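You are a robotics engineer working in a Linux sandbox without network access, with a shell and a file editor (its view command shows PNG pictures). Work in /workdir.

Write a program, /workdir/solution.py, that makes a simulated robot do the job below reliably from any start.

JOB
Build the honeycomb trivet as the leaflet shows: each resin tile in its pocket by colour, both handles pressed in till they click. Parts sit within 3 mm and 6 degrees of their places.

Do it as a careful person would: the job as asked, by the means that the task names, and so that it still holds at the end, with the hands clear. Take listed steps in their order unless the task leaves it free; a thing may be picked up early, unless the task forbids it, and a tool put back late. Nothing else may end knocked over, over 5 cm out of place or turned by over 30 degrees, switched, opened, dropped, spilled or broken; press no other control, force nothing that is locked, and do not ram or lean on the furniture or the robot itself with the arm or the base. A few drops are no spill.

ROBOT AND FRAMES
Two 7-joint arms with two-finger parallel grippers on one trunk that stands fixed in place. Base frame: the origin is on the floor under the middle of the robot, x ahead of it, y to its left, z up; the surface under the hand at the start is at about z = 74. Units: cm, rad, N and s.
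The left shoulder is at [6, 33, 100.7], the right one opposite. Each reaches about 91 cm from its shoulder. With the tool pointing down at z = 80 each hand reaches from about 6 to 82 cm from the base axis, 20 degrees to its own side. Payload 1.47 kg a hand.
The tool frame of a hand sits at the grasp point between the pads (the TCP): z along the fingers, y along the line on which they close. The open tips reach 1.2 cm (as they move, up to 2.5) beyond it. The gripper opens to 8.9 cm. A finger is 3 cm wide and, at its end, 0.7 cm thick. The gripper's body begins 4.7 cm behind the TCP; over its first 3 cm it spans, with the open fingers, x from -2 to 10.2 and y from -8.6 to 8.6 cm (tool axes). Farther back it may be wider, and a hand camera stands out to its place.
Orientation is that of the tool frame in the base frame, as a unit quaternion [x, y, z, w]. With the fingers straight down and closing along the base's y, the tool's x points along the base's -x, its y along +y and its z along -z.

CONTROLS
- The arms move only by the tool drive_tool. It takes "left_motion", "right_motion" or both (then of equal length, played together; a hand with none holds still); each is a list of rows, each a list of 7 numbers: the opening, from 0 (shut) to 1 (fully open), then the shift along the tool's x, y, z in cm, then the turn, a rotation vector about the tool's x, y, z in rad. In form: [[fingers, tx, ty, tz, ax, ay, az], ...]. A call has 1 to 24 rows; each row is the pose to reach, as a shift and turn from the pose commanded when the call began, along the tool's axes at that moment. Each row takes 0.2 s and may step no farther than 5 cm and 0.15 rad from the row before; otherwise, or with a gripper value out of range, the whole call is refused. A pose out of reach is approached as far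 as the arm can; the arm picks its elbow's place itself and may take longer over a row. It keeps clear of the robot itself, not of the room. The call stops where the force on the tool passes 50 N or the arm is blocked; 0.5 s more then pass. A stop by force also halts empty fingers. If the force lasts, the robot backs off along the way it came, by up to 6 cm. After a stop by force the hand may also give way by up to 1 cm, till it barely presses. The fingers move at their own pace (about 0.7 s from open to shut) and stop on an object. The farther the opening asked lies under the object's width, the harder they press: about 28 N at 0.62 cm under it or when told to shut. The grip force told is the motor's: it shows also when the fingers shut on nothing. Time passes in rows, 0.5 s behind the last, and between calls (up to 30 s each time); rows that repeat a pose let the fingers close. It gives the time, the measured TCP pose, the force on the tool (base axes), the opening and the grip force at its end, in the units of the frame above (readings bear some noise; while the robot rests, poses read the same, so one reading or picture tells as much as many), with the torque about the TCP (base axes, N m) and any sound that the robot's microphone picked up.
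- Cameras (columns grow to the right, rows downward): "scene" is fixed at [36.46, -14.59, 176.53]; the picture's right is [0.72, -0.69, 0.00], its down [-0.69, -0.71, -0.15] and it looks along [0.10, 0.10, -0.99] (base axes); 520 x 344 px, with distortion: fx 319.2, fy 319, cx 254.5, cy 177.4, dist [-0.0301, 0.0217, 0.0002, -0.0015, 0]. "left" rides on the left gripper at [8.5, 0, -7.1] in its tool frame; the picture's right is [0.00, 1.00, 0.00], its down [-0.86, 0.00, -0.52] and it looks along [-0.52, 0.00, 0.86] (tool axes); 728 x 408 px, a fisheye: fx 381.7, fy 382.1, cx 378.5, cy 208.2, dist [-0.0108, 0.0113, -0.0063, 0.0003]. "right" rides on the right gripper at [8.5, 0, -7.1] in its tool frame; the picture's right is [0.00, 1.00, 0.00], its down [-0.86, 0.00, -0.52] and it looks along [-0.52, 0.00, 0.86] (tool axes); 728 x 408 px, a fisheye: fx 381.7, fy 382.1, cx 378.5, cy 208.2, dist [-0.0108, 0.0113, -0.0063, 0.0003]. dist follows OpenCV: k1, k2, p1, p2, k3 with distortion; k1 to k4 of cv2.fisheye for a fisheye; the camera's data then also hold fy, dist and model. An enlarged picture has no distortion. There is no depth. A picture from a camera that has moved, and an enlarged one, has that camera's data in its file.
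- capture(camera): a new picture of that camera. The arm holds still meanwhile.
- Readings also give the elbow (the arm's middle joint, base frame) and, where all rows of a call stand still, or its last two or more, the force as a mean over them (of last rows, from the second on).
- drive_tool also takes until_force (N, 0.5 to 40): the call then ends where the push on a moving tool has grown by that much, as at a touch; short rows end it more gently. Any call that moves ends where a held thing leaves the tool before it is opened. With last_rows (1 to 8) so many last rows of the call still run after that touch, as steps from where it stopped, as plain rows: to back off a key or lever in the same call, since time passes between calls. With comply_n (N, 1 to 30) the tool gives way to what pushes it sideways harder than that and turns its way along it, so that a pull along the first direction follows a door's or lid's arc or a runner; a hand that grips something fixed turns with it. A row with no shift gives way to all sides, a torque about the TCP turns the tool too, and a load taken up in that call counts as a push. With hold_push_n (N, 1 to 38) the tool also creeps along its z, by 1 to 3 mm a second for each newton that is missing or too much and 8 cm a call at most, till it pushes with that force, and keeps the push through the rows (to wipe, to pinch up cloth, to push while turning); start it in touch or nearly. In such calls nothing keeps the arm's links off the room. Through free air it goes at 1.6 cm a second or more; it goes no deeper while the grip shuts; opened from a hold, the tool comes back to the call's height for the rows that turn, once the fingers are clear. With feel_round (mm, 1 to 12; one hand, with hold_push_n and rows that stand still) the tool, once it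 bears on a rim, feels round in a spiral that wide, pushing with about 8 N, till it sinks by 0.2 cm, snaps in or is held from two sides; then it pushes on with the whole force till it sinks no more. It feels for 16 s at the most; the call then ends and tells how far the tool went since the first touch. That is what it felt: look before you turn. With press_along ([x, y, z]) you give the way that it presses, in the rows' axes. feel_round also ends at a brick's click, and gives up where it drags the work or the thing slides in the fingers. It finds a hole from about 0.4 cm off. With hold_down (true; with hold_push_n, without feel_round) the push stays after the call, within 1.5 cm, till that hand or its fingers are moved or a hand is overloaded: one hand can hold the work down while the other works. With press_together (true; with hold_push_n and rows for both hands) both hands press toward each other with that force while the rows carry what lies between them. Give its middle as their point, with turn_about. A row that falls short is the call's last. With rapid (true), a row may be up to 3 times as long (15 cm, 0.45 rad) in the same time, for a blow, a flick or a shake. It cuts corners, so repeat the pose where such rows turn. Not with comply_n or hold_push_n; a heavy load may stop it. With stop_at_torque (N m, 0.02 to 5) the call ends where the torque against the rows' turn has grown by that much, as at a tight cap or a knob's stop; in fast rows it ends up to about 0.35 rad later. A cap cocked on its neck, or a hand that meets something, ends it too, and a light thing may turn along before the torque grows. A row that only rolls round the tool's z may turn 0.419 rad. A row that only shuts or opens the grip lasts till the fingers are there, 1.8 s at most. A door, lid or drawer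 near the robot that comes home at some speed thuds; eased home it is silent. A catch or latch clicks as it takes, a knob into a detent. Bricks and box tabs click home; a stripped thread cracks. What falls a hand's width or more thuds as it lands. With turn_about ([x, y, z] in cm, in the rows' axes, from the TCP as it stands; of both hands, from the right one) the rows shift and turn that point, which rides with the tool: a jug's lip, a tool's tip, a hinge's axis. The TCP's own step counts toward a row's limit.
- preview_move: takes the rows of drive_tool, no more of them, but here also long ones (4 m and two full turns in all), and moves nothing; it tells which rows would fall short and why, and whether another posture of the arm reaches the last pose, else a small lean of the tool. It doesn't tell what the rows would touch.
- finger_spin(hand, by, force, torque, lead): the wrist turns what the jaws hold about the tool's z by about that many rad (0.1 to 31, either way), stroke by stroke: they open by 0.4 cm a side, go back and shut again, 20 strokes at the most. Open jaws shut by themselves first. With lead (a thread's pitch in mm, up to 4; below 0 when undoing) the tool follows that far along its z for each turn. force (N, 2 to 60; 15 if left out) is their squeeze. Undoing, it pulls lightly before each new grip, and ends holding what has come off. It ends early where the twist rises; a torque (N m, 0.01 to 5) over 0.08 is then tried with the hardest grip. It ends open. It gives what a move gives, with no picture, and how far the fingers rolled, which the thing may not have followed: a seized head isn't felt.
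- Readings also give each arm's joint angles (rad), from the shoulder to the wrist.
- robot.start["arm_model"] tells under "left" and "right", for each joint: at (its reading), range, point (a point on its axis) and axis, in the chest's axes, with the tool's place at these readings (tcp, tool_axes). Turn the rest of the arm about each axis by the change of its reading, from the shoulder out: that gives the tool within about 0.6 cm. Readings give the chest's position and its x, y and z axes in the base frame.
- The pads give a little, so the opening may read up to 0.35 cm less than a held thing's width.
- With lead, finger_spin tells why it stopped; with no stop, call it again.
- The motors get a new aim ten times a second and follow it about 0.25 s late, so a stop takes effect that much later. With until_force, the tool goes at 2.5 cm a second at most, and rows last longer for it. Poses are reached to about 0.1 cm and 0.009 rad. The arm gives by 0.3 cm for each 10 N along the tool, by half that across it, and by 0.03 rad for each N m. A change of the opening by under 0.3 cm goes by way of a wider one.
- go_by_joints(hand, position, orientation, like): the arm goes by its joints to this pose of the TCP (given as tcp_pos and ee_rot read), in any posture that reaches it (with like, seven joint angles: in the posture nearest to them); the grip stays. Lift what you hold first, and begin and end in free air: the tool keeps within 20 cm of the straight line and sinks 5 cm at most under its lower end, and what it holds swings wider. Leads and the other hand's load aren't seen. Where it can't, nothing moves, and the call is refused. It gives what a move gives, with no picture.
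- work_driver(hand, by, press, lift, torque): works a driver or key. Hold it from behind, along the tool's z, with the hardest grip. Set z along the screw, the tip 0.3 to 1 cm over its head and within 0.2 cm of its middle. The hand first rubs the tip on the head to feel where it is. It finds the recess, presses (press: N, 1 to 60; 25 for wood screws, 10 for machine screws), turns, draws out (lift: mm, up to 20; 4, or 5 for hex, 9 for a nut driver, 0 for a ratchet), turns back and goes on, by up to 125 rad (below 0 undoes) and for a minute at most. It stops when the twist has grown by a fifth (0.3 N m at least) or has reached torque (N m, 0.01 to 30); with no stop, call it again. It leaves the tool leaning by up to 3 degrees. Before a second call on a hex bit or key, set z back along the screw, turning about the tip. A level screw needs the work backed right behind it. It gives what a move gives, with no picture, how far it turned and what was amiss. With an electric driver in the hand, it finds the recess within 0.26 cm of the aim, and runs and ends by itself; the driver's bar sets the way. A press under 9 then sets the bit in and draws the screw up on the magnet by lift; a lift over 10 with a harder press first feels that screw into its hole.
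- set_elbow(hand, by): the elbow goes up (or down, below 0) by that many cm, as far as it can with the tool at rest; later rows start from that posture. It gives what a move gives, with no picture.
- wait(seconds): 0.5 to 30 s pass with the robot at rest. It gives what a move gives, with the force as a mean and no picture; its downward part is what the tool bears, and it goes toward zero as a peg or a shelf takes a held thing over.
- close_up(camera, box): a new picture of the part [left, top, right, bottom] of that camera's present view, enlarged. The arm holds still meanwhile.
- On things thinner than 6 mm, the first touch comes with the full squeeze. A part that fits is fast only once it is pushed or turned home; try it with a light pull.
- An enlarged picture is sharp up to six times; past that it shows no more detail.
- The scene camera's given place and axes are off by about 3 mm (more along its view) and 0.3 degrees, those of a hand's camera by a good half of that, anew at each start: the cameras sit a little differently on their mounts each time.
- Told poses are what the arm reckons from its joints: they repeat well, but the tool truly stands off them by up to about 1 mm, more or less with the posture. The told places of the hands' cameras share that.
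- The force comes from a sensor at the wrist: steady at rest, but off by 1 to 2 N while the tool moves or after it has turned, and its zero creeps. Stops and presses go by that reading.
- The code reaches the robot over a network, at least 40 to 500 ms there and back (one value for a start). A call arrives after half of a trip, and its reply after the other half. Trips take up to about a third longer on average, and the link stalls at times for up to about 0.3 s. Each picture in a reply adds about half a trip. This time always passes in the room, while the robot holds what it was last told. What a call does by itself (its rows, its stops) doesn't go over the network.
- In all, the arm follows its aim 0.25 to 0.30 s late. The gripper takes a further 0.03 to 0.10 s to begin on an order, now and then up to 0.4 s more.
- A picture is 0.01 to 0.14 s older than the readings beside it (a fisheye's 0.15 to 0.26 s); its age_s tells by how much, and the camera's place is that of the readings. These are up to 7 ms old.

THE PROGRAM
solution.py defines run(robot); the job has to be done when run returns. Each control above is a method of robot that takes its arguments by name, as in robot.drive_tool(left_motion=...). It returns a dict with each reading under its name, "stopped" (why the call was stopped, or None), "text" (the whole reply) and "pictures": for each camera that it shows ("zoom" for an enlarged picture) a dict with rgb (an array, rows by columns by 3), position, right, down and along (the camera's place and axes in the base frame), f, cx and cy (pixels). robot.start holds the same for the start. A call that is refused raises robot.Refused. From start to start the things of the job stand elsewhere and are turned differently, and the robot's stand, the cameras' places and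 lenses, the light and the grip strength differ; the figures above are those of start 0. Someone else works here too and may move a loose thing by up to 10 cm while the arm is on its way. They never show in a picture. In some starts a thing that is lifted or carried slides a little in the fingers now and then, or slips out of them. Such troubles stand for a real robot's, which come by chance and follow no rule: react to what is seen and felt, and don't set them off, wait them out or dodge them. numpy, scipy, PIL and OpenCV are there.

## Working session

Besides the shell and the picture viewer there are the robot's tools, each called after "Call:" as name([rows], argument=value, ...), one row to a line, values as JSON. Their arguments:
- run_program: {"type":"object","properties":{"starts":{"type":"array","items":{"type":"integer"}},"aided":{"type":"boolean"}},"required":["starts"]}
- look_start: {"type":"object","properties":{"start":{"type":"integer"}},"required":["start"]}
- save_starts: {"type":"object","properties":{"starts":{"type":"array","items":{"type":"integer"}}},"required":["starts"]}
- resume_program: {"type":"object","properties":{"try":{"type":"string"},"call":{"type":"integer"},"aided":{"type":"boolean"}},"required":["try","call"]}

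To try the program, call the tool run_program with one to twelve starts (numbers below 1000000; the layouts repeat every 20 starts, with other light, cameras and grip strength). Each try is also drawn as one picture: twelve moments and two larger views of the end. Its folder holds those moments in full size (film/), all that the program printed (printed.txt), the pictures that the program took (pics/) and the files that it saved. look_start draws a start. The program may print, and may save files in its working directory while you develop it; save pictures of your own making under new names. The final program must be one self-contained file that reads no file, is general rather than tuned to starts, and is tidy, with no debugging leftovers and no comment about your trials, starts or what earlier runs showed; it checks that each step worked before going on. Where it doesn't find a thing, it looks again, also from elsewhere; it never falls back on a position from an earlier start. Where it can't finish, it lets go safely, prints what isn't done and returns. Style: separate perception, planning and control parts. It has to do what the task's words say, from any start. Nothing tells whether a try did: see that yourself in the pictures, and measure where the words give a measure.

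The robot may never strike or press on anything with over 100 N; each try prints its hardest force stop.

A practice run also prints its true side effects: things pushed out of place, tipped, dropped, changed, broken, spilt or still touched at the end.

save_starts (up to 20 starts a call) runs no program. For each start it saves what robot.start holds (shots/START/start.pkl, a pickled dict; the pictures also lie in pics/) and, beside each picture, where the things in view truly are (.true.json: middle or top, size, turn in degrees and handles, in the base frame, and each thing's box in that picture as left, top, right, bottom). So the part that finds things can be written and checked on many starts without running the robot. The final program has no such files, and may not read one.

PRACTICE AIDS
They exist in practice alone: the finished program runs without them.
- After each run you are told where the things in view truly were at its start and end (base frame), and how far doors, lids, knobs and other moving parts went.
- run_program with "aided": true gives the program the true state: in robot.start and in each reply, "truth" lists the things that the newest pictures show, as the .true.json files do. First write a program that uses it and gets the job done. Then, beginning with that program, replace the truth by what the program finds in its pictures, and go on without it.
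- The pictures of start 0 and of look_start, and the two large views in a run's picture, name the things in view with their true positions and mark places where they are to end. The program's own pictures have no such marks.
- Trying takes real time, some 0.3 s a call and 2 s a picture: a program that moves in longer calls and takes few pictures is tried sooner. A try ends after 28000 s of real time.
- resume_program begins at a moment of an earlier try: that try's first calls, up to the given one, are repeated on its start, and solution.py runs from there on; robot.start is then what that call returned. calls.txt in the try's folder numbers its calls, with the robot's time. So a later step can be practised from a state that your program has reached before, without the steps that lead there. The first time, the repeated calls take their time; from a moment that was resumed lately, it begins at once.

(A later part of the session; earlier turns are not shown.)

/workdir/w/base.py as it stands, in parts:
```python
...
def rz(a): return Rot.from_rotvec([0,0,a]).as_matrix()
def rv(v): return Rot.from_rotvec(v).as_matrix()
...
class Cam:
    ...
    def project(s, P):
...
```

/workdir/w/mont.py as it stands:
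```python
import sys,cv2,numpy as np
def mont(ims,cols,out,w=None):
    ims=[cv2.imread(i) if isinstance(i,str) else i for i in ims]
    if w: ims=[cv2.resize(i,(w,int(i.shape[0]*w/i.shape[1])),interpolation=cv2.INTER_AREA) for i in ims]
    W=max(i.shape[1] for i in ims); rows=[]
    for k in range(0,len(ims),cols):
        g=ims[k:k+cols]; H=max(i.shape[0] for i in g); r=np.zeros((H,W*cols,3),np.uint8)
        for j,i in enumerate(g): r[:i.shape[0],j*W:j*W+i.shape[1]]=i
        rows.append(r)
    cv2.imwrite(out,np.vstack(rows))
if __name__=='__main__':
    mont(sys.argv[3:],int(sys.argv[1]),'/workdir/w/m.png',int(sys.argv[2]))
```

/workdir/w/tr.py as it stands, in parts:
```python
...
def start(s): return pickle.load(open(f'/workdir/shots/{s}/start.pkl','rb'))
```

View /workdir/w/m.png

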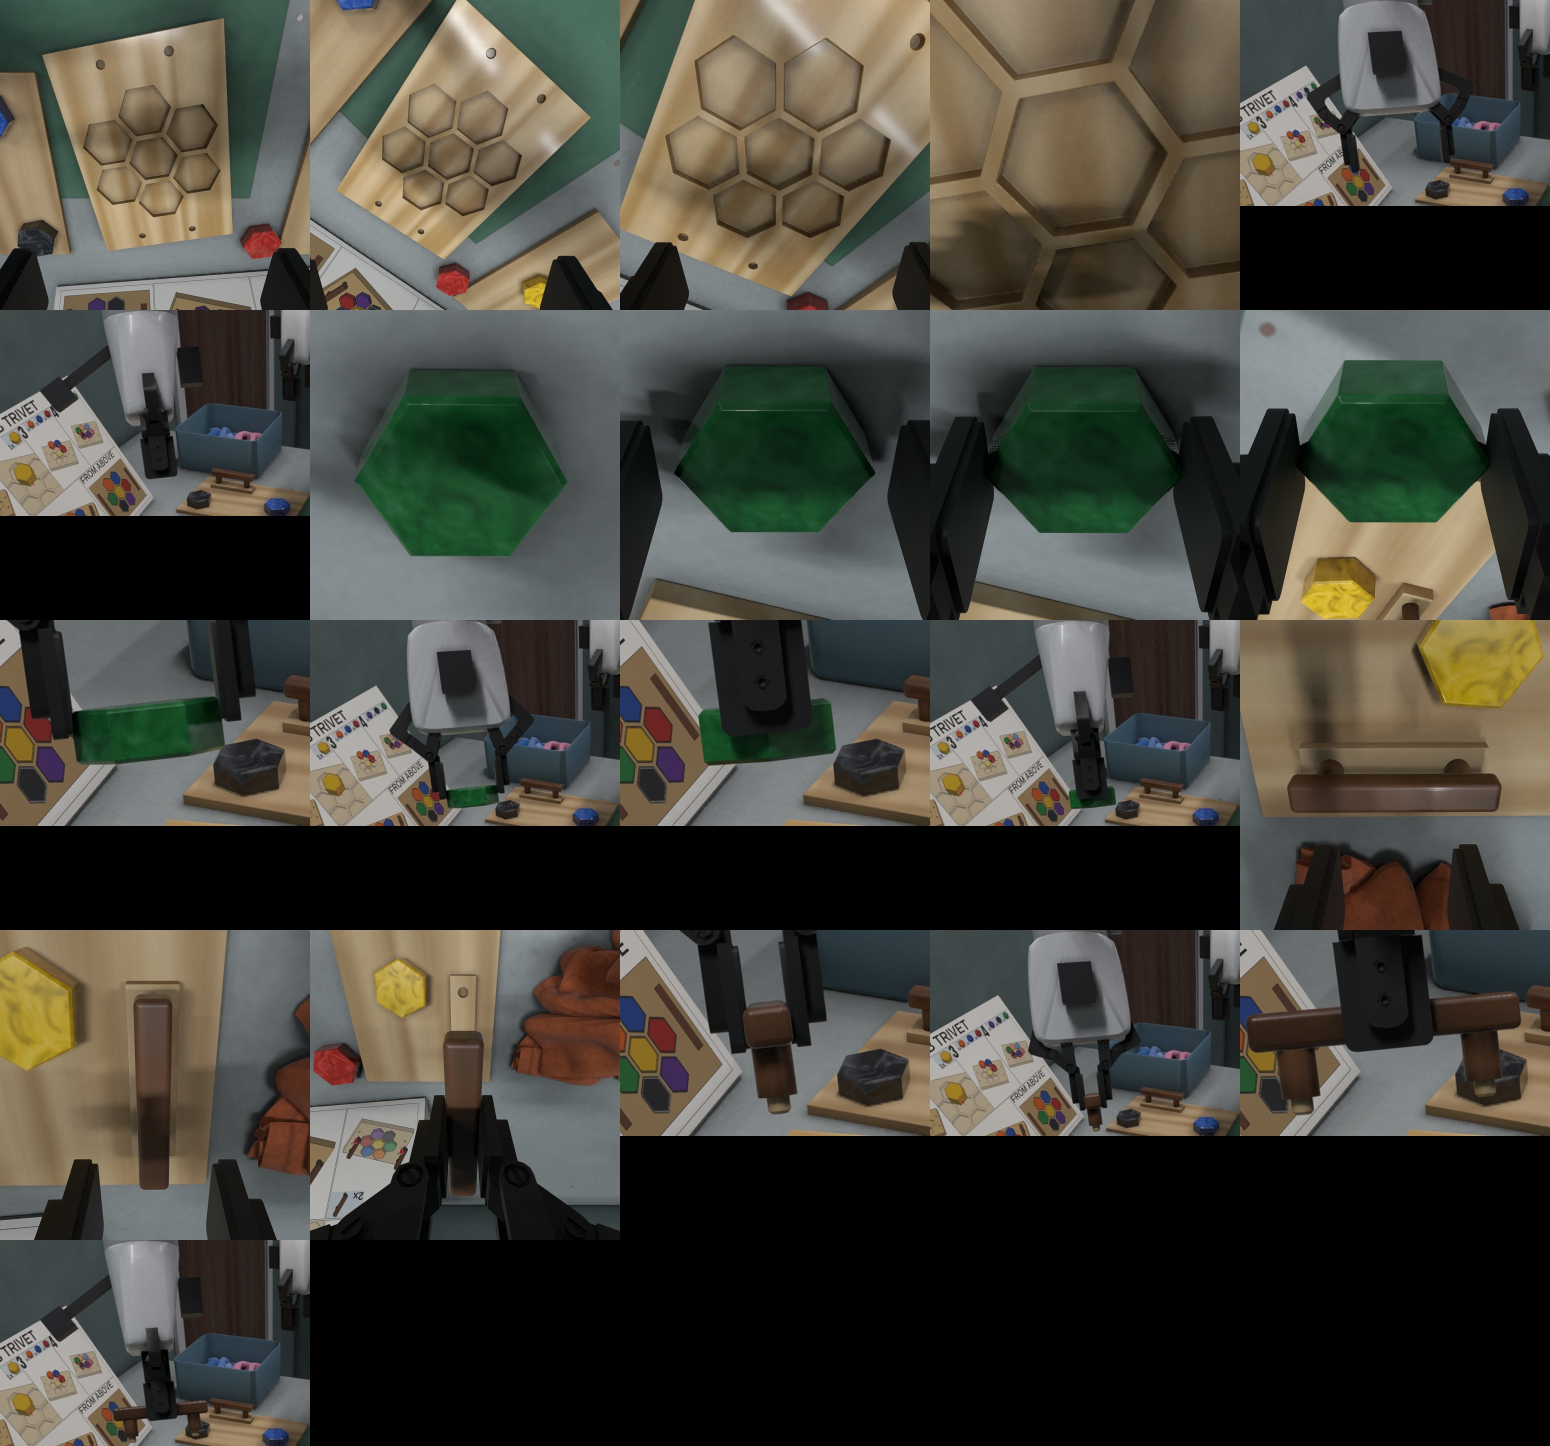

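```bash
cd /workdir/w; cat > m1.py <<'E'
from base import *
from scipy.optimize import least_squares
from scipy.ndimage import map_coordinates
from mont import mont
log=pickle.load(open('../runs/003_start1/log.pkl','rb'))
cams=[Cam(l[1]) for l in log if l[0]=='base']
def model(s):
    pitch,af,hx,hy,hr,L,W,ox,oy,hx2,dep=s
    P=[];N=[];G=[]
    cs=[(0,0)]+[(pitch*math.cos(a),pitch*math.sin(a)) for a in np.radians(np.arange(30,390,60))]
    for c in cs:
        for a in np.radians(np.arange(30,390,60)):
            n=np.array([math.cos(a),math.sin(a),0]);t=np.array([-n[1],n[0],0])
            for u in np.linspace(-1.1,1.1,6): P.append(np.array([*c,0])+n*af/2+t*u);N.append(n);G.append(0)
            for u in np.linspace(-.7,.7,3): P.append(np.array([*c,-dep])+n*af/2+t*u);N.append(-n);G.append(3)
    for x in (-hx,hx2):
        for y in (-hy,hy):
            for a in np.arange(16)*np.pi/8:
                n=np.array([math.cos(a),math.sin(a),0]);P.append(np.array([x,y,0])+n*hr);N.append(n);G.append(1)
    for sg in (-1,1):
        for u in np.linspace(-.9,.9,20):
            P.append([ox+sg*L/2,u*8.75,0]);N.append([-sg,0,0]);G.append(2)
            P.append([u*12.5,oy+sg*W/2,0]);N.append([0,-sg,0]);G.append(2)
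    return np.array(P),np.array(N,float),np.array(G)
s=np.array([5.6,5.05,10.5,3.5,.45,25,17.5,0,0,10.5,0.6])
for cam in cams:
    x=np.r_[53.8,-4,76.6,0,0,0,s]; g=cv2.GaussianBlur(cam.rgb.astype(np.float32).mean(2),(0,0),1)
    def W(x):
        P,N,G=model(x[6:]);R=rv(x[3:6])@rz(math.radians(-170));return P@R.T+x[:3],N@R.T,G
    x0=x.copy()
    for rng in (10,8,5,3,3):
        P,N,G=W(x);u=cam.project(P);T=cam.project(P+.01*np.cross([0,0,1],N))-u;n=np.c_[T[:,1],-T[:,0]];n/=np.linalg.norm(n,axis=1)[:,None]
        n*=np.sign(((cam.project(P+.01*N)-u)*n).sum(1))[:,None]
        o=np.arange(-rng,rng+.1,.25);q=u[:,None]+n[:,None]*o[:,None]
        pr=map_coordinates(g,[q[...,1],q[...,0]],order=3);d=np.gradient(pr,axis=1);k=d.argmax(1);tg=u+n*o[k][:,None]
        v=cam.p-P;v/=np.linalg.norm(v,axis=1)[:,None]
        ok=(d.max(1)>.4)&(u>12).all(1)&(u<715).all(1)&((G!=3)|((v*N).sum(1)>.25))
        f=lambda x:np.r_[((cam.project(W(x)[0])-tg)*n).sum(1)[ok],(x-x0)[6:]*1,(x[2]-76.6)*(1 if cam in cams[:2] else 1),(x[11]-25)*300,(x[6]-5.6)*(0 if cam in cams[:2] else 300)]
        r=least_squares(f,x,loss='cauchy',f_scale=.5);x=r.x
    print(np.round(x[:3],3),np.round(np.degrees(x[3:6]),2),np.round(x[6:],3),np.median(abs(r.fun)).round(2))
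ims=[]
for i in (10,12,17,19,4,5,11,18,20):
    l=log[i];cam=Cam(l[1]);p,R=l[2],l[3];ax=1 if l[0][-1]=='0' else 0
    big=i in (4,5,11,18,20); S=18 if big else 45
    a,b=np.meshgrid((np.arange(500)-250)/S,(np.arange(400 if big else 300))/S+(-18 if big else -1))
    u=cam.project(p+a[...,None]*R[:,ax]+b[...,None]*R[:,2]).astype(np.float32)
    im=cv2.remap(((cam.rgb[:,:,::-1]/255.)**.6*255).astype(np.uint8),u[...,0],u[...,1],cv2.INTER_CUBIC)
    ov=im.copy()
    for k in range(-20,20,2 if big else 1):
        cv2.line(ov,(250+k*S,0),(250+k*S,400),(0,255,255) if k else (0,0,255));y=int((k-b[0,0])*S);cv2.line(ov,(0,y),(500,y),(0,255,255) if k else (0,0,255))
    im=cv2.addWeighted(im,.7,ov,.3,0);cv2.putText(im,f'{l[0]} {l[4]}',(5,15),0,.5,(0,255,255));ims.append(im)
mont(ims,3,'m.png')
E
python3 m1.py
```

```text
[53.733 -4.199 76.562] [-0.2   0.11 -0.04] [ 5.5830e+00  4.9690e+00  1.0710e+01  3.3980e+00  4.5600e-01  2.5000e+01
  1.7464e+01 -1.7000e-02  2.0000e-03  1.0697e+01  7.2800e-01] 0.21
[53.855 -4.274 76.546] [-0.21 -0.12  0.  ] [ 5.5800e+00  4.9760e+00  1.0698e+01  3.4000e+00  4.5800e-01  2.5000e+01
  1.7466e+01 -5.0000e-03 -4.0000e-03  1.0707e+01  7.7900e-01] 0.13
[53.791 -4.221 76.664] [-0.2  -0.05  0.  ] [5.6000e+00 5.0340e+00 1.0642e+01 3.3820e+00 4.5200e-01 2.5000e+01
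 1.7366e+01 5.8000e-02 2.0000e-03 1.0643e+01 4.2100e-01] 0.1
[53.721 -4.096 76.608] [-4.51  0.49  9.14] [ 5.6    4.976 10.5    3.5    0.45  25.    17.5    0.     0.    10.5
  0.755] 0.1
```

View /workdir/w/m.png

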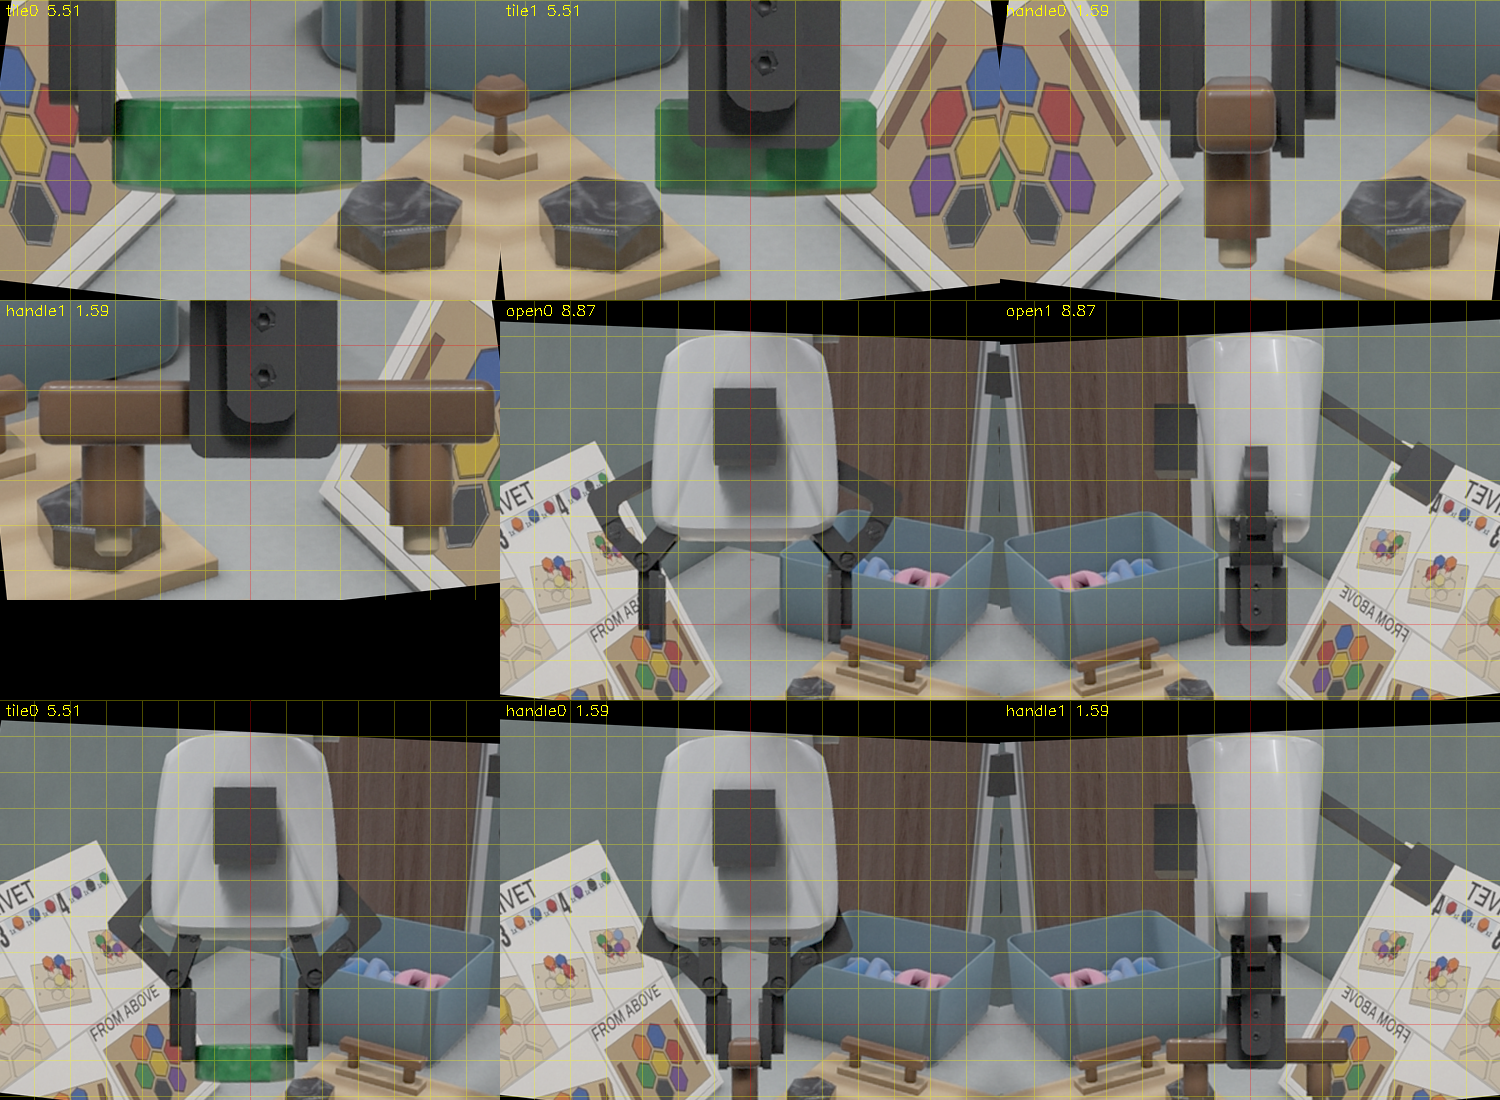

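```bash
mkdir -p /workdir/src; cd /workdir/src; cat > a_head.py <<'E'
"""Builds the honeycomb trivet: seven resin tiles by colour, then two handles.

The file has five parts: geometry, perception, planning, control and the job.
Lengths are in cm, angles in rad, forces in N; poses are 4 x 4 matrices.
"""
import itertools
import math
from dataclasses import dataclass

import cv2
import numpy as np
from scipy import ndimage
from scipy.spatial.transform import Rotation

# =============================================================================
# Geometry
# =============================================================================

TABLE_Z = 74.0
UP = np.array([0.0, 0.0, 1.0])
TOOL_DOWN = np.diag([-1.0, 1.0, -1.0])
SIXTH = math.pi / 3


def turn(x=0.0, y=0.0, z=0.0):
    """Rotation matrix of a rotation vector."""
    return cv2.Rodrigues(np.array([x, y, z], float))[0]


def rotvec(matrix):
    return Rotation.from_matrix(matrix).as_rotvec()


def pose(position=(0, 0, 0), rotation=None):
    result = np.eye(4)
    result[:3, 3] = position
    if rotation is not None:
        result[:3, :3] = rotation
    return result


def inverse(frame):
    return pose(-frame[:3, :3].T @ frame[:3, 3], frame[:3, :3].T)


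def transform(frame, points):
    return np.asarray(points, float) @ frame[:3, :3].T + frame[:3, 3]


def shifted(frame, offset):
    """The pose moved by an offset in base axes."""
    return pose(frame[:3, 3] + offset, frame[:3, :3])


def nudged(frame, step):
    """The pose moved by a shift and a rotation vector in its own axes."""
    return frame @ pose(step[:3], turn(*step[3:]))


def difference(start, end):
    """The step that nudges one pose onto another."""
    relative = inverse(start) @ end
    return np.r_[relative[:3, 3], rotvec(relative[:3, :3])]


def distance(first, second):
    return float(np.linalg.norm(first[:3, 3] - second[:3, 3]))


def tilt(frame):
    """Angle between a pose's z axis and the vertical."""
    return math.acos(np.clip(frame[2, 2], -1, 1))


def unit(vectors):
    return vectors / (np.linalg.norm(vectors, axis=-1, keepdims=True) + 1e-12)


def wrap(angle, period=2 * math.pi):
    return (angle + period / 2) % period - period / 2


def tool_rotation(yaw, lean=0.0):
    """Fingers down. At yaw 0 the camera faces the robot; a lean swings the tips to it."""
    return turn(z=yaw) @ TOOL_DOWN @ turn(y=lean)


def swing_and_yaw(rotation):
    """Splits a tool rotation into a yaw and the swing of its z off the vertical."""
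    axis = np.cross(-UP, rotation[:, 2])
    swing = unit(axis) * math.atan2(np.linalg.norm(axis), -rotation[2, 2])
    upright = turn(*-swing) @ rotation @ TOOL_DOWN
    return swing, math.atan2(upright[1, 0], upright[0, 0])

E
cat > ../w/collect.py <<'E'
import pickle
class View:
    def __init__(s, d):
        s.frame = pose(d['position'], np.array([d['right'], d['down'], d['along']]).T); s.d=d
    def project(s, P):
        d=s.d; q = transform(inverse(s.frame),P); xy=q[:2]/q[2]; r=np.linalg.norm(xy)+1e-9
        return xy*math.atan(r)/r*d['f']+[d['cx'],d['cy']]
class Arm:
    def __init__(s, robot, side):
        s.robot, s.side = robot, side; s.sign = 1 if side=='left' else -1
        s.shoulder=np.array([6,33*s.sign,100.7]); s.grip=1.0; s.read(robot.start)
        s.view=View(robot.start['pictures'][side]); s.mount=inverse(s.pose)@s.view.frame
    def read(s, r):
        s.pose=pose(r[s.side+'_tcp_pos'],Rotation.from_quat(r[s.side+'_ee_rot']).as_matrix()); s.q=r[s.side+'_joint angles']; s.opening=r[s.side+'_opening']
    def az(s,p): return math.atan2(p[1]-s.shoulder[1],p[0]-s.shoulder[0])
    def stretch(s,T):
        z=T[:3,2]; w=T[:3,3]-24.7*z-s.shoulder; a=w@z
        return math.hypot(a,np.linalg.norm(w-a*z)-7.6)
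    def go(s,T,hold=2):
        for _ in range(6):
            s0,y0=swing_and_yaw(s.pose[:3,:3]); s1,y1=swing_and_yaw(T[:3,:3])
            e=s.az(s.pose[:3,3])+s.sign*(math.pi+s.q[6]); y0=e+wrap(y0-e)
            e=s.az(T[:3,3])+s.sign*math.pi; y1=e+wrap(y1-e)
            n=max(1,math.ceil(max(distance(s.pose,T)/4.5,(abs(y1-y0)+np.linalg.norm(s1-s0))/.14)))
            rows=[[s.grip,*difference(s.pose,pose(s.pose[:3,3]*(1-t)+T[:3,3]*t,turn(*(s0*(1-t)+s1*t))@tool_rotation(y0*(1-t)+y1*t))).tolist()] for t in np.arange(1,n+1)[:20]/n]
            r=s.robot.drive_tool(**{s.side+'_motion':rows+rows[-1:]*(hold if n<=20 else 0)}); s.read(r)
            if n<=20 or r['stopped']: break
        e=difference(T,s.pose)
        if r['stopped'] or abs(e[:3]).max()>.3 or abs(e[3:]).max()>.02: print('MISS',s.side,T[:3,3].round(1),e.round(2),r['stopped'],s.q,s.stretch(T))
    def zoom(s,P,rad):
        s.view.frame=s.pose@s.mount; u=s.view.project(P); h=min(203,s.view.d['f']*rad/np.linalg.norm(P-s.view.frame[:3,3]))
        u=np.clip(u,h,np.array([728,408])-h)
        return s.robot.close_up(camera=s.side,box=[int(v) for v in (*(u-h),*(u+h))])
    def look(s,P,dist,theta,side,yaw,lean=0):
        while True:
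            R=tool_rotation(yaw,lean); ray=unit(np.array([-math.sin(theta),math.tan(side),math.cos(theta)]))
            T=pose(P-R@(ray*dist+s.mount[:3,3]),R)
            if s.stretch(T)<62.5: return T
            lean-=.04*np.sign(math.cos(yaw-s.az(P)))
def run(robot):
    A=[Arm(robot,'left'),Arm(robot,'right')]; log=[]; things={}
    def rec(tag,a,r):
        p=list(r['pictures'].values())[0]; log.append(dict(tag=tag,side=a.side,pic=p,tool=a.pose.copy(),opening=a.opening,truth=r['truth']))
        for t in r['truth']: things[(t['name'],t['centre'][1]>5 if 'handle' in t['name'] else 0)]=t
    park=lambda a: a.go(pose([36,a.sign*42,108],tool_rotation(a.sign*.6)),0)
    for a in A: park(a)
    for a in A:
        for x,y,yaw,lean in ((34,34,.3,.3),(53,34,.3,.45),(50,10,0,.45),(34,10,0,.3)):
            a.go(pose([x,y*a.sign,104],tool_rotation(yaw*a.sign,lean))); rec('survey',a,robot.capture(camera=a.side))
        P=np.array(things[('trivet base',0)]['centre'])+[0,0,1.3]
        for dy,d in ((.5,33),(1.7,24),(2.9,30)):
            T=a.look(P,d,.4,0,a.az(P)+a.sign*dy) if dy!=1.7 else a.look(P,d,.4,-.25*a.sign,a.az(P)+a.sign*1.2)
            a.go(T); rec('base',a,a.zoom(P,16))
        for (n,k),t in list(things.items()):
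            if ('resin' in n or 'walnut' in n) and (t['centre'][1]>5)==(a.sign>0):
                P=np.array(t['centre'])
                for sd in (-.35,.35):
                    a.go(a.look(P,26,.38,sd,a.az(P)+a.sign*.45)); rec(n,a,a.zoom(P,7 if 'resin' in n else 9))
        park(a)
    for l in log: l['pic']=dict(l['pic'],rgb=cv2.imencode('.png',l['pic']['rgb'])[1])
    pickle.dump(log,open('log.pkl','wb'))
E
cat a_head.py ../w/collect.py > ../solution.py; df -h /workdir; free -g
```

```text
Filesystem      Size  Used Avail Use% Mounted on
/dev/vda        252G  1.5G   80G   2% /
               total        used        free      shared  buff/cache   available
Mem:               3           0           3           0           0           3
Swap:              0           0           0
```

Call:
run_program(starts=[22,26,27,31,33,37], aided=true)

```text
start 22: the program ran to its end; ended at 111 s after 68 calls; force stops 0; side effects: none; picture: runs/004_start22/film.png
truly, at the start (base frame, cm): trivet base middle [59.0, -6.0, 75.3], turned -90.0 degrees; red resin tile middle [72.0, 14.2, 75.9], turned 151.0 degrees; blue resin tile middle [60.7, -24.9, 75.9], turned -18.0 degrees; orange resin tile middle [41.7, 25.7, 75.0], turned -11.0 degrees; green resin tile middle [54.2, 11.1, 75.9], turned -102.0 degrees; black resin tile middle [71.2, -25.8, 75.9], turned -107.0 degrees; purple resin tile middle [39.1, -26.3, 75.0], turned -133.0 degrees; yellow resin tile middle [63.1, 18.1, 75.9], turned -159.0 degrees; walnut handle middle [65.8, 27.6, 75.0], turned 62.0 degrees; walnut handle middle [67.0, -34.7, 77.1], turned -90.0 degrees; four-tile board middle [62.3, 17.5, 74.9], turned -90.0 degrees; three-tile board middle [62.5, -30.2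, 74.9], turned -90.0 degrees; orange t-shirt middle [65.3, 38.3, 77.1], its own corners (two of the hem, then the upper outer ends) [[62.0, 37.3, 74.7], [64.9, 36.8, 74.1], [71.7, 30.0, 74.1], [62.9, 48.2, 74.2]], the middle of its top edge [70.0, 41.0, 74.2], 21% lying open
truly, at the end (base frame, cm): trivet base middle [59.0, -6.0, 75.3], turned -90.0 degrees; red resin tile middle [72.0, 14.2, 75.9], turned 151.0 degrees; blue resin tile middle [60.7, -24.9, 75.9], turned -18.0 degrees; orange resin tile middle [41.7, 25.7, 75.0], turned -11.0 degrees; green resin tile middle [54.2, 11.1, 75.9], turned -102.0 degrees; black resin tile middle [71.2, -25.8, 75.9], turned -107.0 degrees; purple resin tile middle [39.1, -26.3, 75.0], turned -133.0 degrees; yellow resin tile middle [63.1, 18.1, 75.9], turned -159.0 degrees; walnut handle middle [65.8, 27.6, 75.0], turned 62.0 degrees; walnut handle middle [67.0, -34.7, 77.1], turned -90.0 degrees; jig jaw middle [54.2, 56.7, 74.6], turned 90.0 degrees; orange t-shirt middle [65.3, 38.3, 77.1], its own corners (two of the hem, then the upper outer ends) [[62.0, 37.3, 74.7], [64.9, 36.8, 74.1], [71.7, 30.0, 74.1], [62.9, 48.2, 74.2]], the middle of its top edge [70.0, 41.0, 74.2], 21% lying open; three-tile board middle [62.5, -30.2, 74.9], turned -90.0 degrees

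start 26: the program ran to its end; ended at 96 s after 70 calls; force stops 0; side effects: none; picture: runs/004_start26/film.png
truly, at the start (base frame, cm): trivet base middle [64.5, -5.0, 75.3], turned -1.0 degrees; red resin tile middle [77.3, 12.8, 75.9], turned -123.0 degrees; blue resin tile middle [67.7, -27.0, 75.9], turned 78.0 degrees; orange resin tile middle [51.1, 28.6, 75.0], turned -17.0 degrees; green resin tile middle [46.1, 12.2, 75.0], turned 99.0 degrees; black resin tile middle [76.2, -24.9, 75.9], turned -105.0 degrees; purple resin tile middle [58.8, -20.9, 75.7], turned -77.0 degrees; yellow resin tile middle [67.3, 13.2, 75.9], turned -79.0 degrees; walnut handle middle [69.7, 23.0, 76.4], turned -177.0 degrees; walnut handle middle [72.2, -33.8, 77.1], turned -88.0 degrees; four-tile board middle [67.3, 17.5, 74.9], turned -90.0 degrees; orange t-shirt middle [70.3, 38.3, 77.1], its own corners (two of the hem, then the upper outer ends) [[67.1, 37.3, 74.7], [69.9, 36.7, 74.1], [76.5, 29.9, 74.1], [67.9, 48.2, 74.2]], the middle of its top edge [75.0, 41.0, 74.2], 21% lying open
truly, at the end (base frame, cm): trivet base middle [64.5, -5.0, 75.3], turned -1.0 degrees; red resin tile middle [77.3, 12.8, 75.9], turned -123.0 degrees; blue resin tile middle [67.7, -27.0, 75.9], turned 78.0 degrees; orange resin tile middle [51.1, 28.6, 75.0], turned -17.0 degrees; green resin tile middle [46.1, 12.2, 75.0], turned 99.0 degrees; black resin tile middle [76.2, -24.9, 75.9], turned -105.0 degrees; purple resin tile middle [58.8, -20.9, 75.7], turned -77.0 degrees; yellow resin tile middle [67.3, 13.2, 75.9], turned -79.0 degrees; walnut handle middle [69.7, 23.0, 76.4], turned -177.0 degrees; walnut handle middle [72.2, -33.8, 77.1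], turned -88.0 degrees; jig jaw middle [59.2, 56.6, 74.6], turned 90.0 degrees

start 27: the program ran to its end; ended at 108 s after 68 calls; force stops 0; side effects: none; picture: runs/004_start27/film.png
truly, at the start (base frame, cm): trivet base middle [52.2, -3.1, 75.3], turned 0.0 degrees; red resin tile middle [65.7, 17.0, 75.9], turned -94.0 degrees; blue resin tile middle [57.3, -20.2, 75.9], turned -76.0 degrees; orange resin tile middle [46.9, 33.0, 75.5], turned 36.0 degrees; green resin tile middle [42.5, 18.0, 75.5], turned -3.0 degrees; black resin tile middle [67.3, -23.7, 75.9], turned 14.0 degrees; purple resin tile middle [46.0, -24.0, 75.9], turned 159.0 degrees; yellow resin tile middle [57.1, 19.0, 75.9], turned -6.0 degrees; walnut handle middle [65.6, 23.2, 75.7], turned -72.0 degrees; walnut handle middle [61.8, -29.0, 77.1], turned -90.0 degrees; three-tile board middle [57.3, -24.5, 74.9], turned -90.0 degrees; four-tile board middle [57.4, 21.9, 74.9], turned -94.0 degrees; pink polishing cloth middle [64.7, -45.2, 76.5], its own corners [[67.6, -55.1, 74.7], [58.9, -51.0, 74.7], [59.2, -35.9, 75.1], [67.1, -39.1, 74.5]], 30% lying open
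truly, at the end (base frame, cm): trivet base middle [52.2, -3.1, 75.3], turned 0.0 degrees; red resin tile middle [65.7, 17.0, 75.9], turned -94.0 degrees; blue resin tile middle [57.3, -20.2, 75.9], turned -76.0 degrees; orange resin tile middle [46.9, 33.0, 75.5], turned 36.0 degrees; green resin tile middle [42.5, 18.0, 75.5], turned -3.0 degrees; black resin tile middle [67.3, -23.7, 75.9], turned 14.0 degrees; purple resin tile middle [46.0, -24.0, 75.9], turned 159.0 degrees; yellow resin tile middle [57.1, 19.0, 75.9], turned -6.0 degrees; walnut handle middle [65.6, 23.2, 75.7], turned -72.0 degrees; walnut handle middle [61.8, -29.0, 77.1], turned -90.0 degrees; orange t-shirt middle [60.3, 43.3, 77.1], its own corners (two of the hem, then the upper outer ends) [[57.0, 42.3, 74.7], [59.9, 41.8, 74.1], [66.5, 34.9, 74.1], [57.9, 53.2, 74.2]], the middle of its top edge [65.0, 46.0, 74.2], 21% lying open; jig jaw middle [49.2, 61.6, 74.6], turned 90.0 degrees; pink polishing cloth middle [64.7, -45.2, 76.5], its own corners [[67.6, -55.1, 74.7], [58.9, -51.0, 74.7], [59.2, -35.9, 75.1], [67.1, -39.1, 74.5]], 30% lying open; three-tile board middle [57.3, -24.5, 74.9], turned -90.0 degrees; jig jaw middle [57.5, 62.4, 74.6], turned -90.0 degrees; four-tile board middle [57.4, 21.9, 74.9], turned -94.0 degrees

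start 31: the program ran to its end; ended at 90 s after 68 calls; force stops 0; side effects: none; picture: runs/004_start31/film.png
truly, at the start (base frame, cm): trivet base middle [54.3, -6.6, 75.3], turned -88.0 degrees; red resin tile middle [73.7, 21.3, 75.0], turned -135.0 degrees; blue resin tile middle [57.3, -25.2, 75.9], turned -76.0 degrees; orange resin tile middle [44.3, 28.8, 75.0], turned 133.0 degrees; green resin tile middle [44.2, 15.0, 75.7], turned 135.0 degrees; black resin tile middle [68.4, -28.6, 75.9], turned -176.0 degrees; purple resin tile middle [49.5, -26.8, 75.9], turned 83.0 degrees; yellow resin tile middle [57.3, 13.2, 75.9], turned -79.0 degrees; walnut handle middle [61.2, 27.9, 75.3], turned -125.0 degrees; walnut handle middle [61.8, -34.0, 77.1], turned -90.0 degrees; four-tile board middle [57.3, 17.5, 74.9], turned -90.0 degrees; three-tile board middle [57.3, -29.5, 74.9], turned -90.0 degrees; orange t-shirt middle [60.3, 38.3, 77.1], its own corners (two of the hem, then the upper outer ends) [[57.0, 37.3, 74.7], [59.9, 36.8, 74.1], [66.6, 30.0, 74.1], [57.9, 48.2, 74.2]], the middle of its top edge [65.0, 41.0, 74.2], 21% lying open
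truly, at the end (base frame, cm): trivet base middle [54.3, -6.6, 75.3], turned -88.0 degrees; red resin tile middle [73.7, 21.3, 75.0], turned -135.0 degrees; blue resin tile middle [57.3, -25.2, 75.9], turned -76.0 degrees; orange resin tile middle [44.3, 28.8, 75.0], turned 133.0 degrees; green resin tile middle [44.2, 15.0, 75.7], turned 135.0 degrees; black resin tile middle [68.4, -28.6, 75.9], turned -176.0 degrees; purple resin tile middle [49.5, -26.8, 75.9], turned 83.0 degrees; yellow resin tile middle [57.3, 13.2, 75.9], turned -79.0 degrees; walnut handle middle [61.2, 27.9, 75.3], turned -125.0 degrees; walnut handle middle [61.8, -34.0, 77.1], turned -90.0 degrees; jig jaw middle [49.2, 56.6, 74.6], turned 90.0 degrees; orange t-shirt middle [60.3, 38.3, 77.1], its own corners (two of the hem, then the upper outer ends) [[57.0, 37.3, 74.7], [59.9, 36.8, 74.1], [66.6, 30.0, 74.1], [57.9, 48.2, 74.2]], the middle of its top edge [65.0, 41.0, 74.2], 21% lying open; three-tile board middle [57.3, -29.5, 74.9], turned -90.0 degrees; jig jaw middle [57.5, 57.4, 74.6], turned -90.0 degrees; pink polishing cloth middle [64.7, -50.2, 76.5], its own corners [[67.6, -60.1, 74.7], [58.9, -56.0, 74.7], [59.2, -40.9, 75.1], [67.1, -44.1, 74.5]], 30% lying open

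start 33: the program ran to its end; ended at 90 s after 68 calls; force stops 0; side effects: none; picture: runs/004_start33/film.png
truly, at the start (base frame, cm): trivet base middle [58.3, 1.1, 75.3], turned 12.0 degrees; red resin tile middle [71.0, 18.2, 75.9], turned -90.0 degrees; blue resin tile middle [62.3, -22.1, 75.9], turned 36.0 degrees; orange resin tile middle [55.1, 28.8, 75.9], turned 154.0 degrees; green resin tile middle [54.5, 19.5, 75.9], turned 5.0 degrees; black resin tile middle [77.2, -30.9, 75.5], turned 89.0 degrees; purple resin tile middle [49.9, -25.7, 75.9], turned 66.0 degrees; yellow resin tile middle [62.3, 18.2, 75.9], turned -79.0 degrees; walnut handle middle [66.8, 27.0, 77.1], turned -90.0 degrees; walnut handle middle [66.8, -29.0, 77.1], turned -90.0 degrees; three-tile board middle [62.3, -24.5, 74.9], turned -90.0 degrees; four-tile board middle [62.3, 22.5, 74.9], turned -90.0 degrees
truly, at the end (base frame, cm): trivet base middle [58.3, 1.1, 75.3], turned 12.0 degrees; red resin tile middle [71.0, 18.2, 75.9], turned -90.0 degrees; blue resin tile middle [62.3, -22.1, 75.9], turned 36.0 degrees; orange resin tile middle [55.1, 28.8, 75.9], turned 154.0 degrees; green resin tile middle [54.5, 19.5, 75.9], turned 5.0 degrees; black resin tile middle [77.2, -30.9, 75.5], turned 89.0 degrees; purple resin tile middle [49.9, -25.7, 75.9], turned 66.0 degrees; yellow resin tile middle [62.3, 18.2, 75.9], turned -79.0 degrees; walnut handle middle [66.8, 27.0, 77.1], turned -90.0 degrees; walnut handle middle [66.8, -29.0, 77.1], turned -90.0 degrees; orange t-shirt middle [65.3, 43.3, 77.1], its own corners (two of the hem, then the upper outer ends) [[62.0, 42.3, 74.7], [64.9, 41.8, 74.1], [71.5, 34.9, 74.1], [62.9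, 53.2, 74.2]], the middle of its top edge [70.0, 46.0, 74.2], 21% lying open; jig jaw middle [54.2, 61.7, 74.6], turned 90.0 degrees
MISS right [60.4  3.4 97.1] [-1.36  0.03  1.   -0.    0.   -0.26] None [3.063, -1.141, -1.613, 1.114, -1.168, 1.719, -0.021] 61.564955646722474

start 37: the program ran to its end; ended at 100 s after 70 calls; force stops 0; side effects: none; picture: runs/004_start37/film.png
truly, at the start (base frame, cm): trivet base middle [42.2, -8.5, 75.3], turned 1.0 degrees; red resin tile middle [67.8, 7.1, 75.5], turned 9.0 degrees; blue resin tile middle [57.3, -25.2, 75.9], turned -76.0 degrees; orange resin tile middle [45.9, 26.2, 75.7], turned 163.0 degrees; green resin tile middle [43.0, 13.6, 75.5], turned -47.0 degrees; black resin tile middle [66.0, -25.2, 75.9], turned -107.0 degrees; purple resin tile middle [52.7, -32.4, 75.9], turned -86.0 degrees; yellow resin tile middle [58.2, 16.2, 75.9], turned 138.0 degrees; walnut handle middle [61.8, 22.0, 77.1], turned -90.0 degrees; walnut handle middle [61.8, -34.0, 77.1], turned -90.0 degrees; three-tile board middle [57.3, -29.5, 74.9], turned -90.0 degrees; pink polishing cloth middle [64.7, -50.2, 76.5], its own corners [[67.6, -60.1, 74.7], [58.9, -56.0, 74.7], [59.2, -40.9, 75.1], [67.1, -44.1, 74.5]], 30% lying open; laundry basket middle [69.0, -50.5, 79.0], turned -90.0 degrees; jig jaw middle [49.2, 56.6, 74.6], turned 90.0 degrees; blue polishing cloth middle [73.6, -50.5, 76.4], its own corners [[75.3, -45.0, 74.5], [68.4, -41.6, 74.5], [69.3, -57.5, 74.5], [79.1, -60.1, 74.7]], 31% lying open; jig jaw middle [57.5, 57.4, 74.6], turned -90.0 degrees
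truly, at the end (base frame, cm): trivet base middle [42.2, -8.5, 75.3], turned 1.0 degrees; red resin tile middle [67.8, 7.1, 75.5], turned 9.0 degrees; blue resin tile middle [57.3, -25.2, 75.9], turned -76.0 degrees; orange resin tile middle [45.9, 26.2, 75.7], turned 163.0 degrees; green resin tile middle [43.0, 13.6, 75.5], turned -47.0 degrees; black resin tile middle [66.0, -25.2, 75.9], turned -107.0 degrees; purple resin tile middle [52.7, -32.4, 75.9], turned -86.0 degrees; yellow resin tile middle [58.2, 16.2, 75.9], turned 138.0 degrees; walnut handle middle [61.8, 22.0, 77.1], turned -90.0 degrees; walnut handle middle [61.8, -34.0, 77.1], turned -90.0 degrees; jig jaw middle [49.2, 56.6, 74.6], turned 90.0 degrees; orange t-shirt middle [60.3, 38.3, 77.1], its own corners (two of the hem, then the upper outer ends) [[57.0, 37.3, 74.7], [59.9, 36.8, 74.1], [66.5, 29.9, 74.1], [57.9, 48.2, 74.2]], the middle of its top edge [65.0, 41.0, 74.2], 21% lying open; three-tile board middle [57.3, -29.5, 74.9], turned -90.0 degrees; jig jaw middle [57.5, 57.4, 74.6], turned -90.0 degrees; pink polishing cloth middle [64.7, -50.2, 76.5], its own corners [[67.6, -60.1, 74.7], [58.9, -56.0, 74.7], [59.2, -40.9, 75.1], [67.1, -44.1, 74.5]], 30% lying open
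```

```bash
cd /workdir/w; cat > ld.py <<'E'
import pickle,cv2,glob,numpy as np
def load(s):
    f=sorted(glob.glob(f'/workdir/runs/*_start{s}/log.pkl'))[0] if isinstance(s,int) else s
    log=pickle.load(open(f,'rb'))
    for l in log: l['pic']['rgb']=cv2.imdecode(l['pic']['rgb'],1)
    return log
E
python3 -c "
from ld import *; from mont import mont
ims=[]
for s,ks in ((27,(0,1,4,5)),(33,(2,3,5,6))):
    L=[l for l in load(s) if l['tag']=='survey']
    ims+=[L[k]['pic']['rgb'][:,:,::-1] for k in ks]
mont(ims,2,'m.png',620)
"
```

```text
(no output)
```

View /workdir/w/m.png

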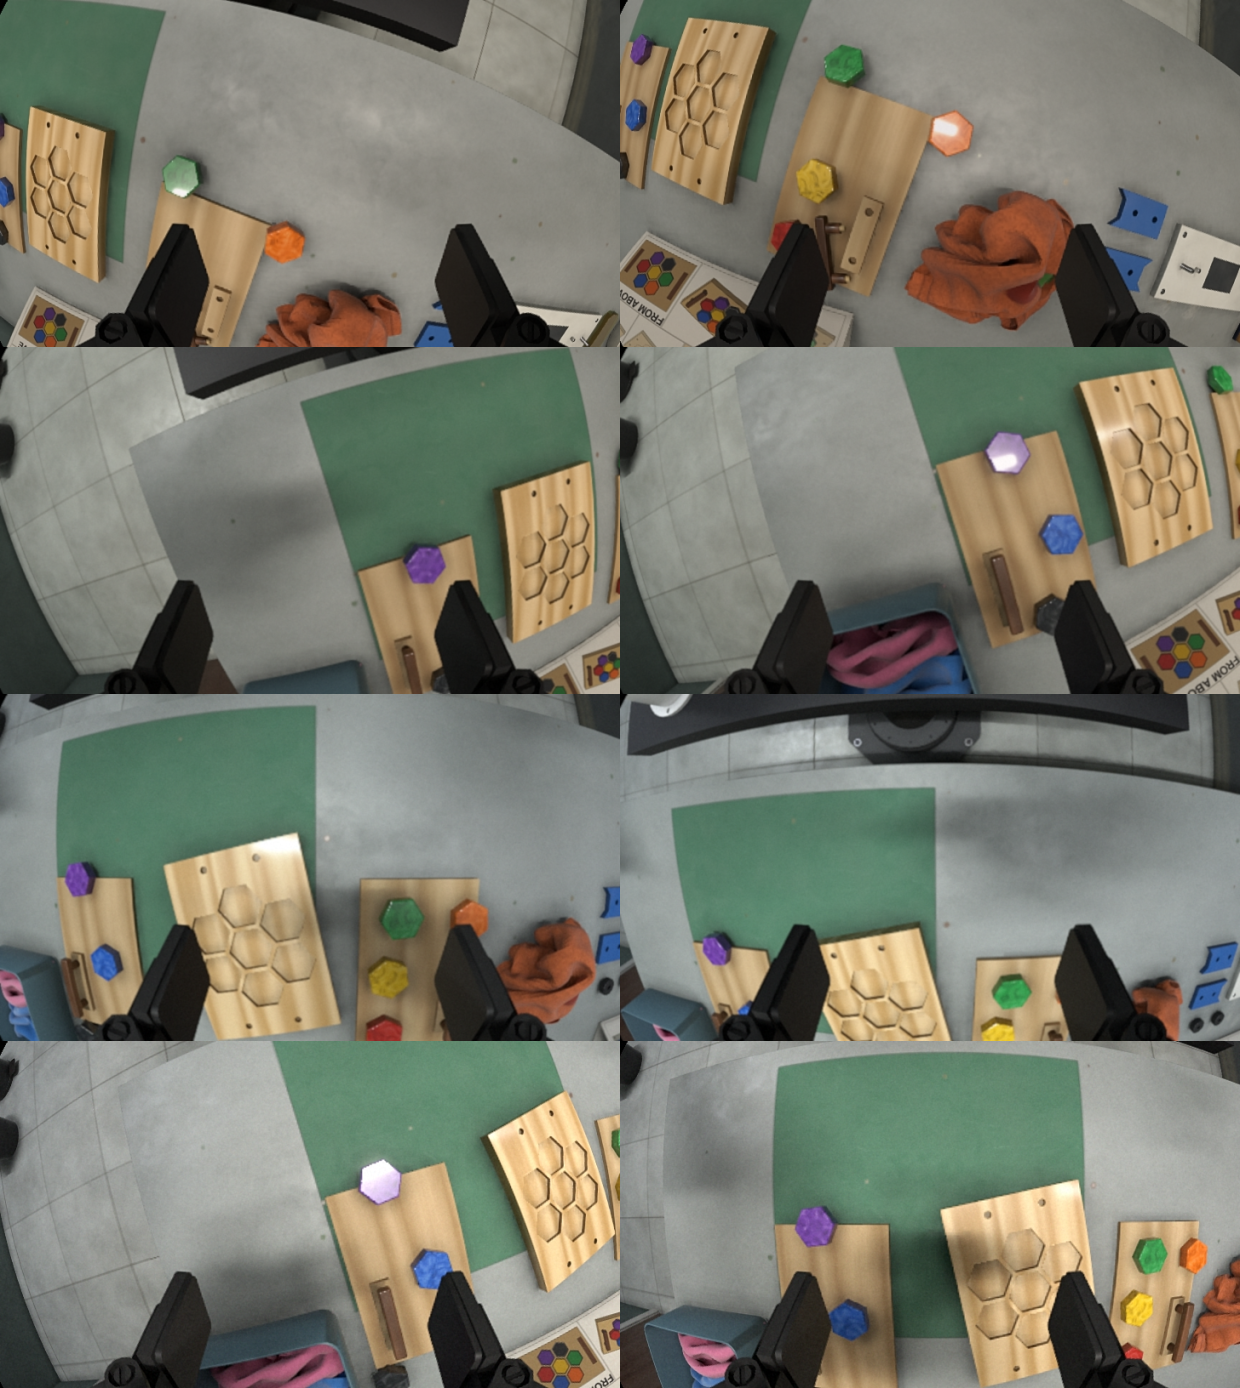

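```bash
cd /workdir/w; python3 -c "
from ld import *; from mont import mont
ims=[]
for s in (22,26,27,31):
    ims+=[l['pic']['rgb'][:,:,::-1] for l in load(s) if 'walnut' in l['tag'] and l['side']=='left']
ims+=[l['pic']['rgb'][:,:,::-1] for l in load(33) if ('walnut' in l['tag'] or 'black' in l['tag']) and l['side']=='right']
ims+=[l['pic']['rgb'][:,:,::-1] for l in load(37) if 'resin' in l['tag']][::2]+[l['pic']['rgb'][:,:,::-1] for l in load(27) if 'orange' in l['tag']][1:]
mont(ims,5,'m.png',300)
"
```

```text
(no output)
```

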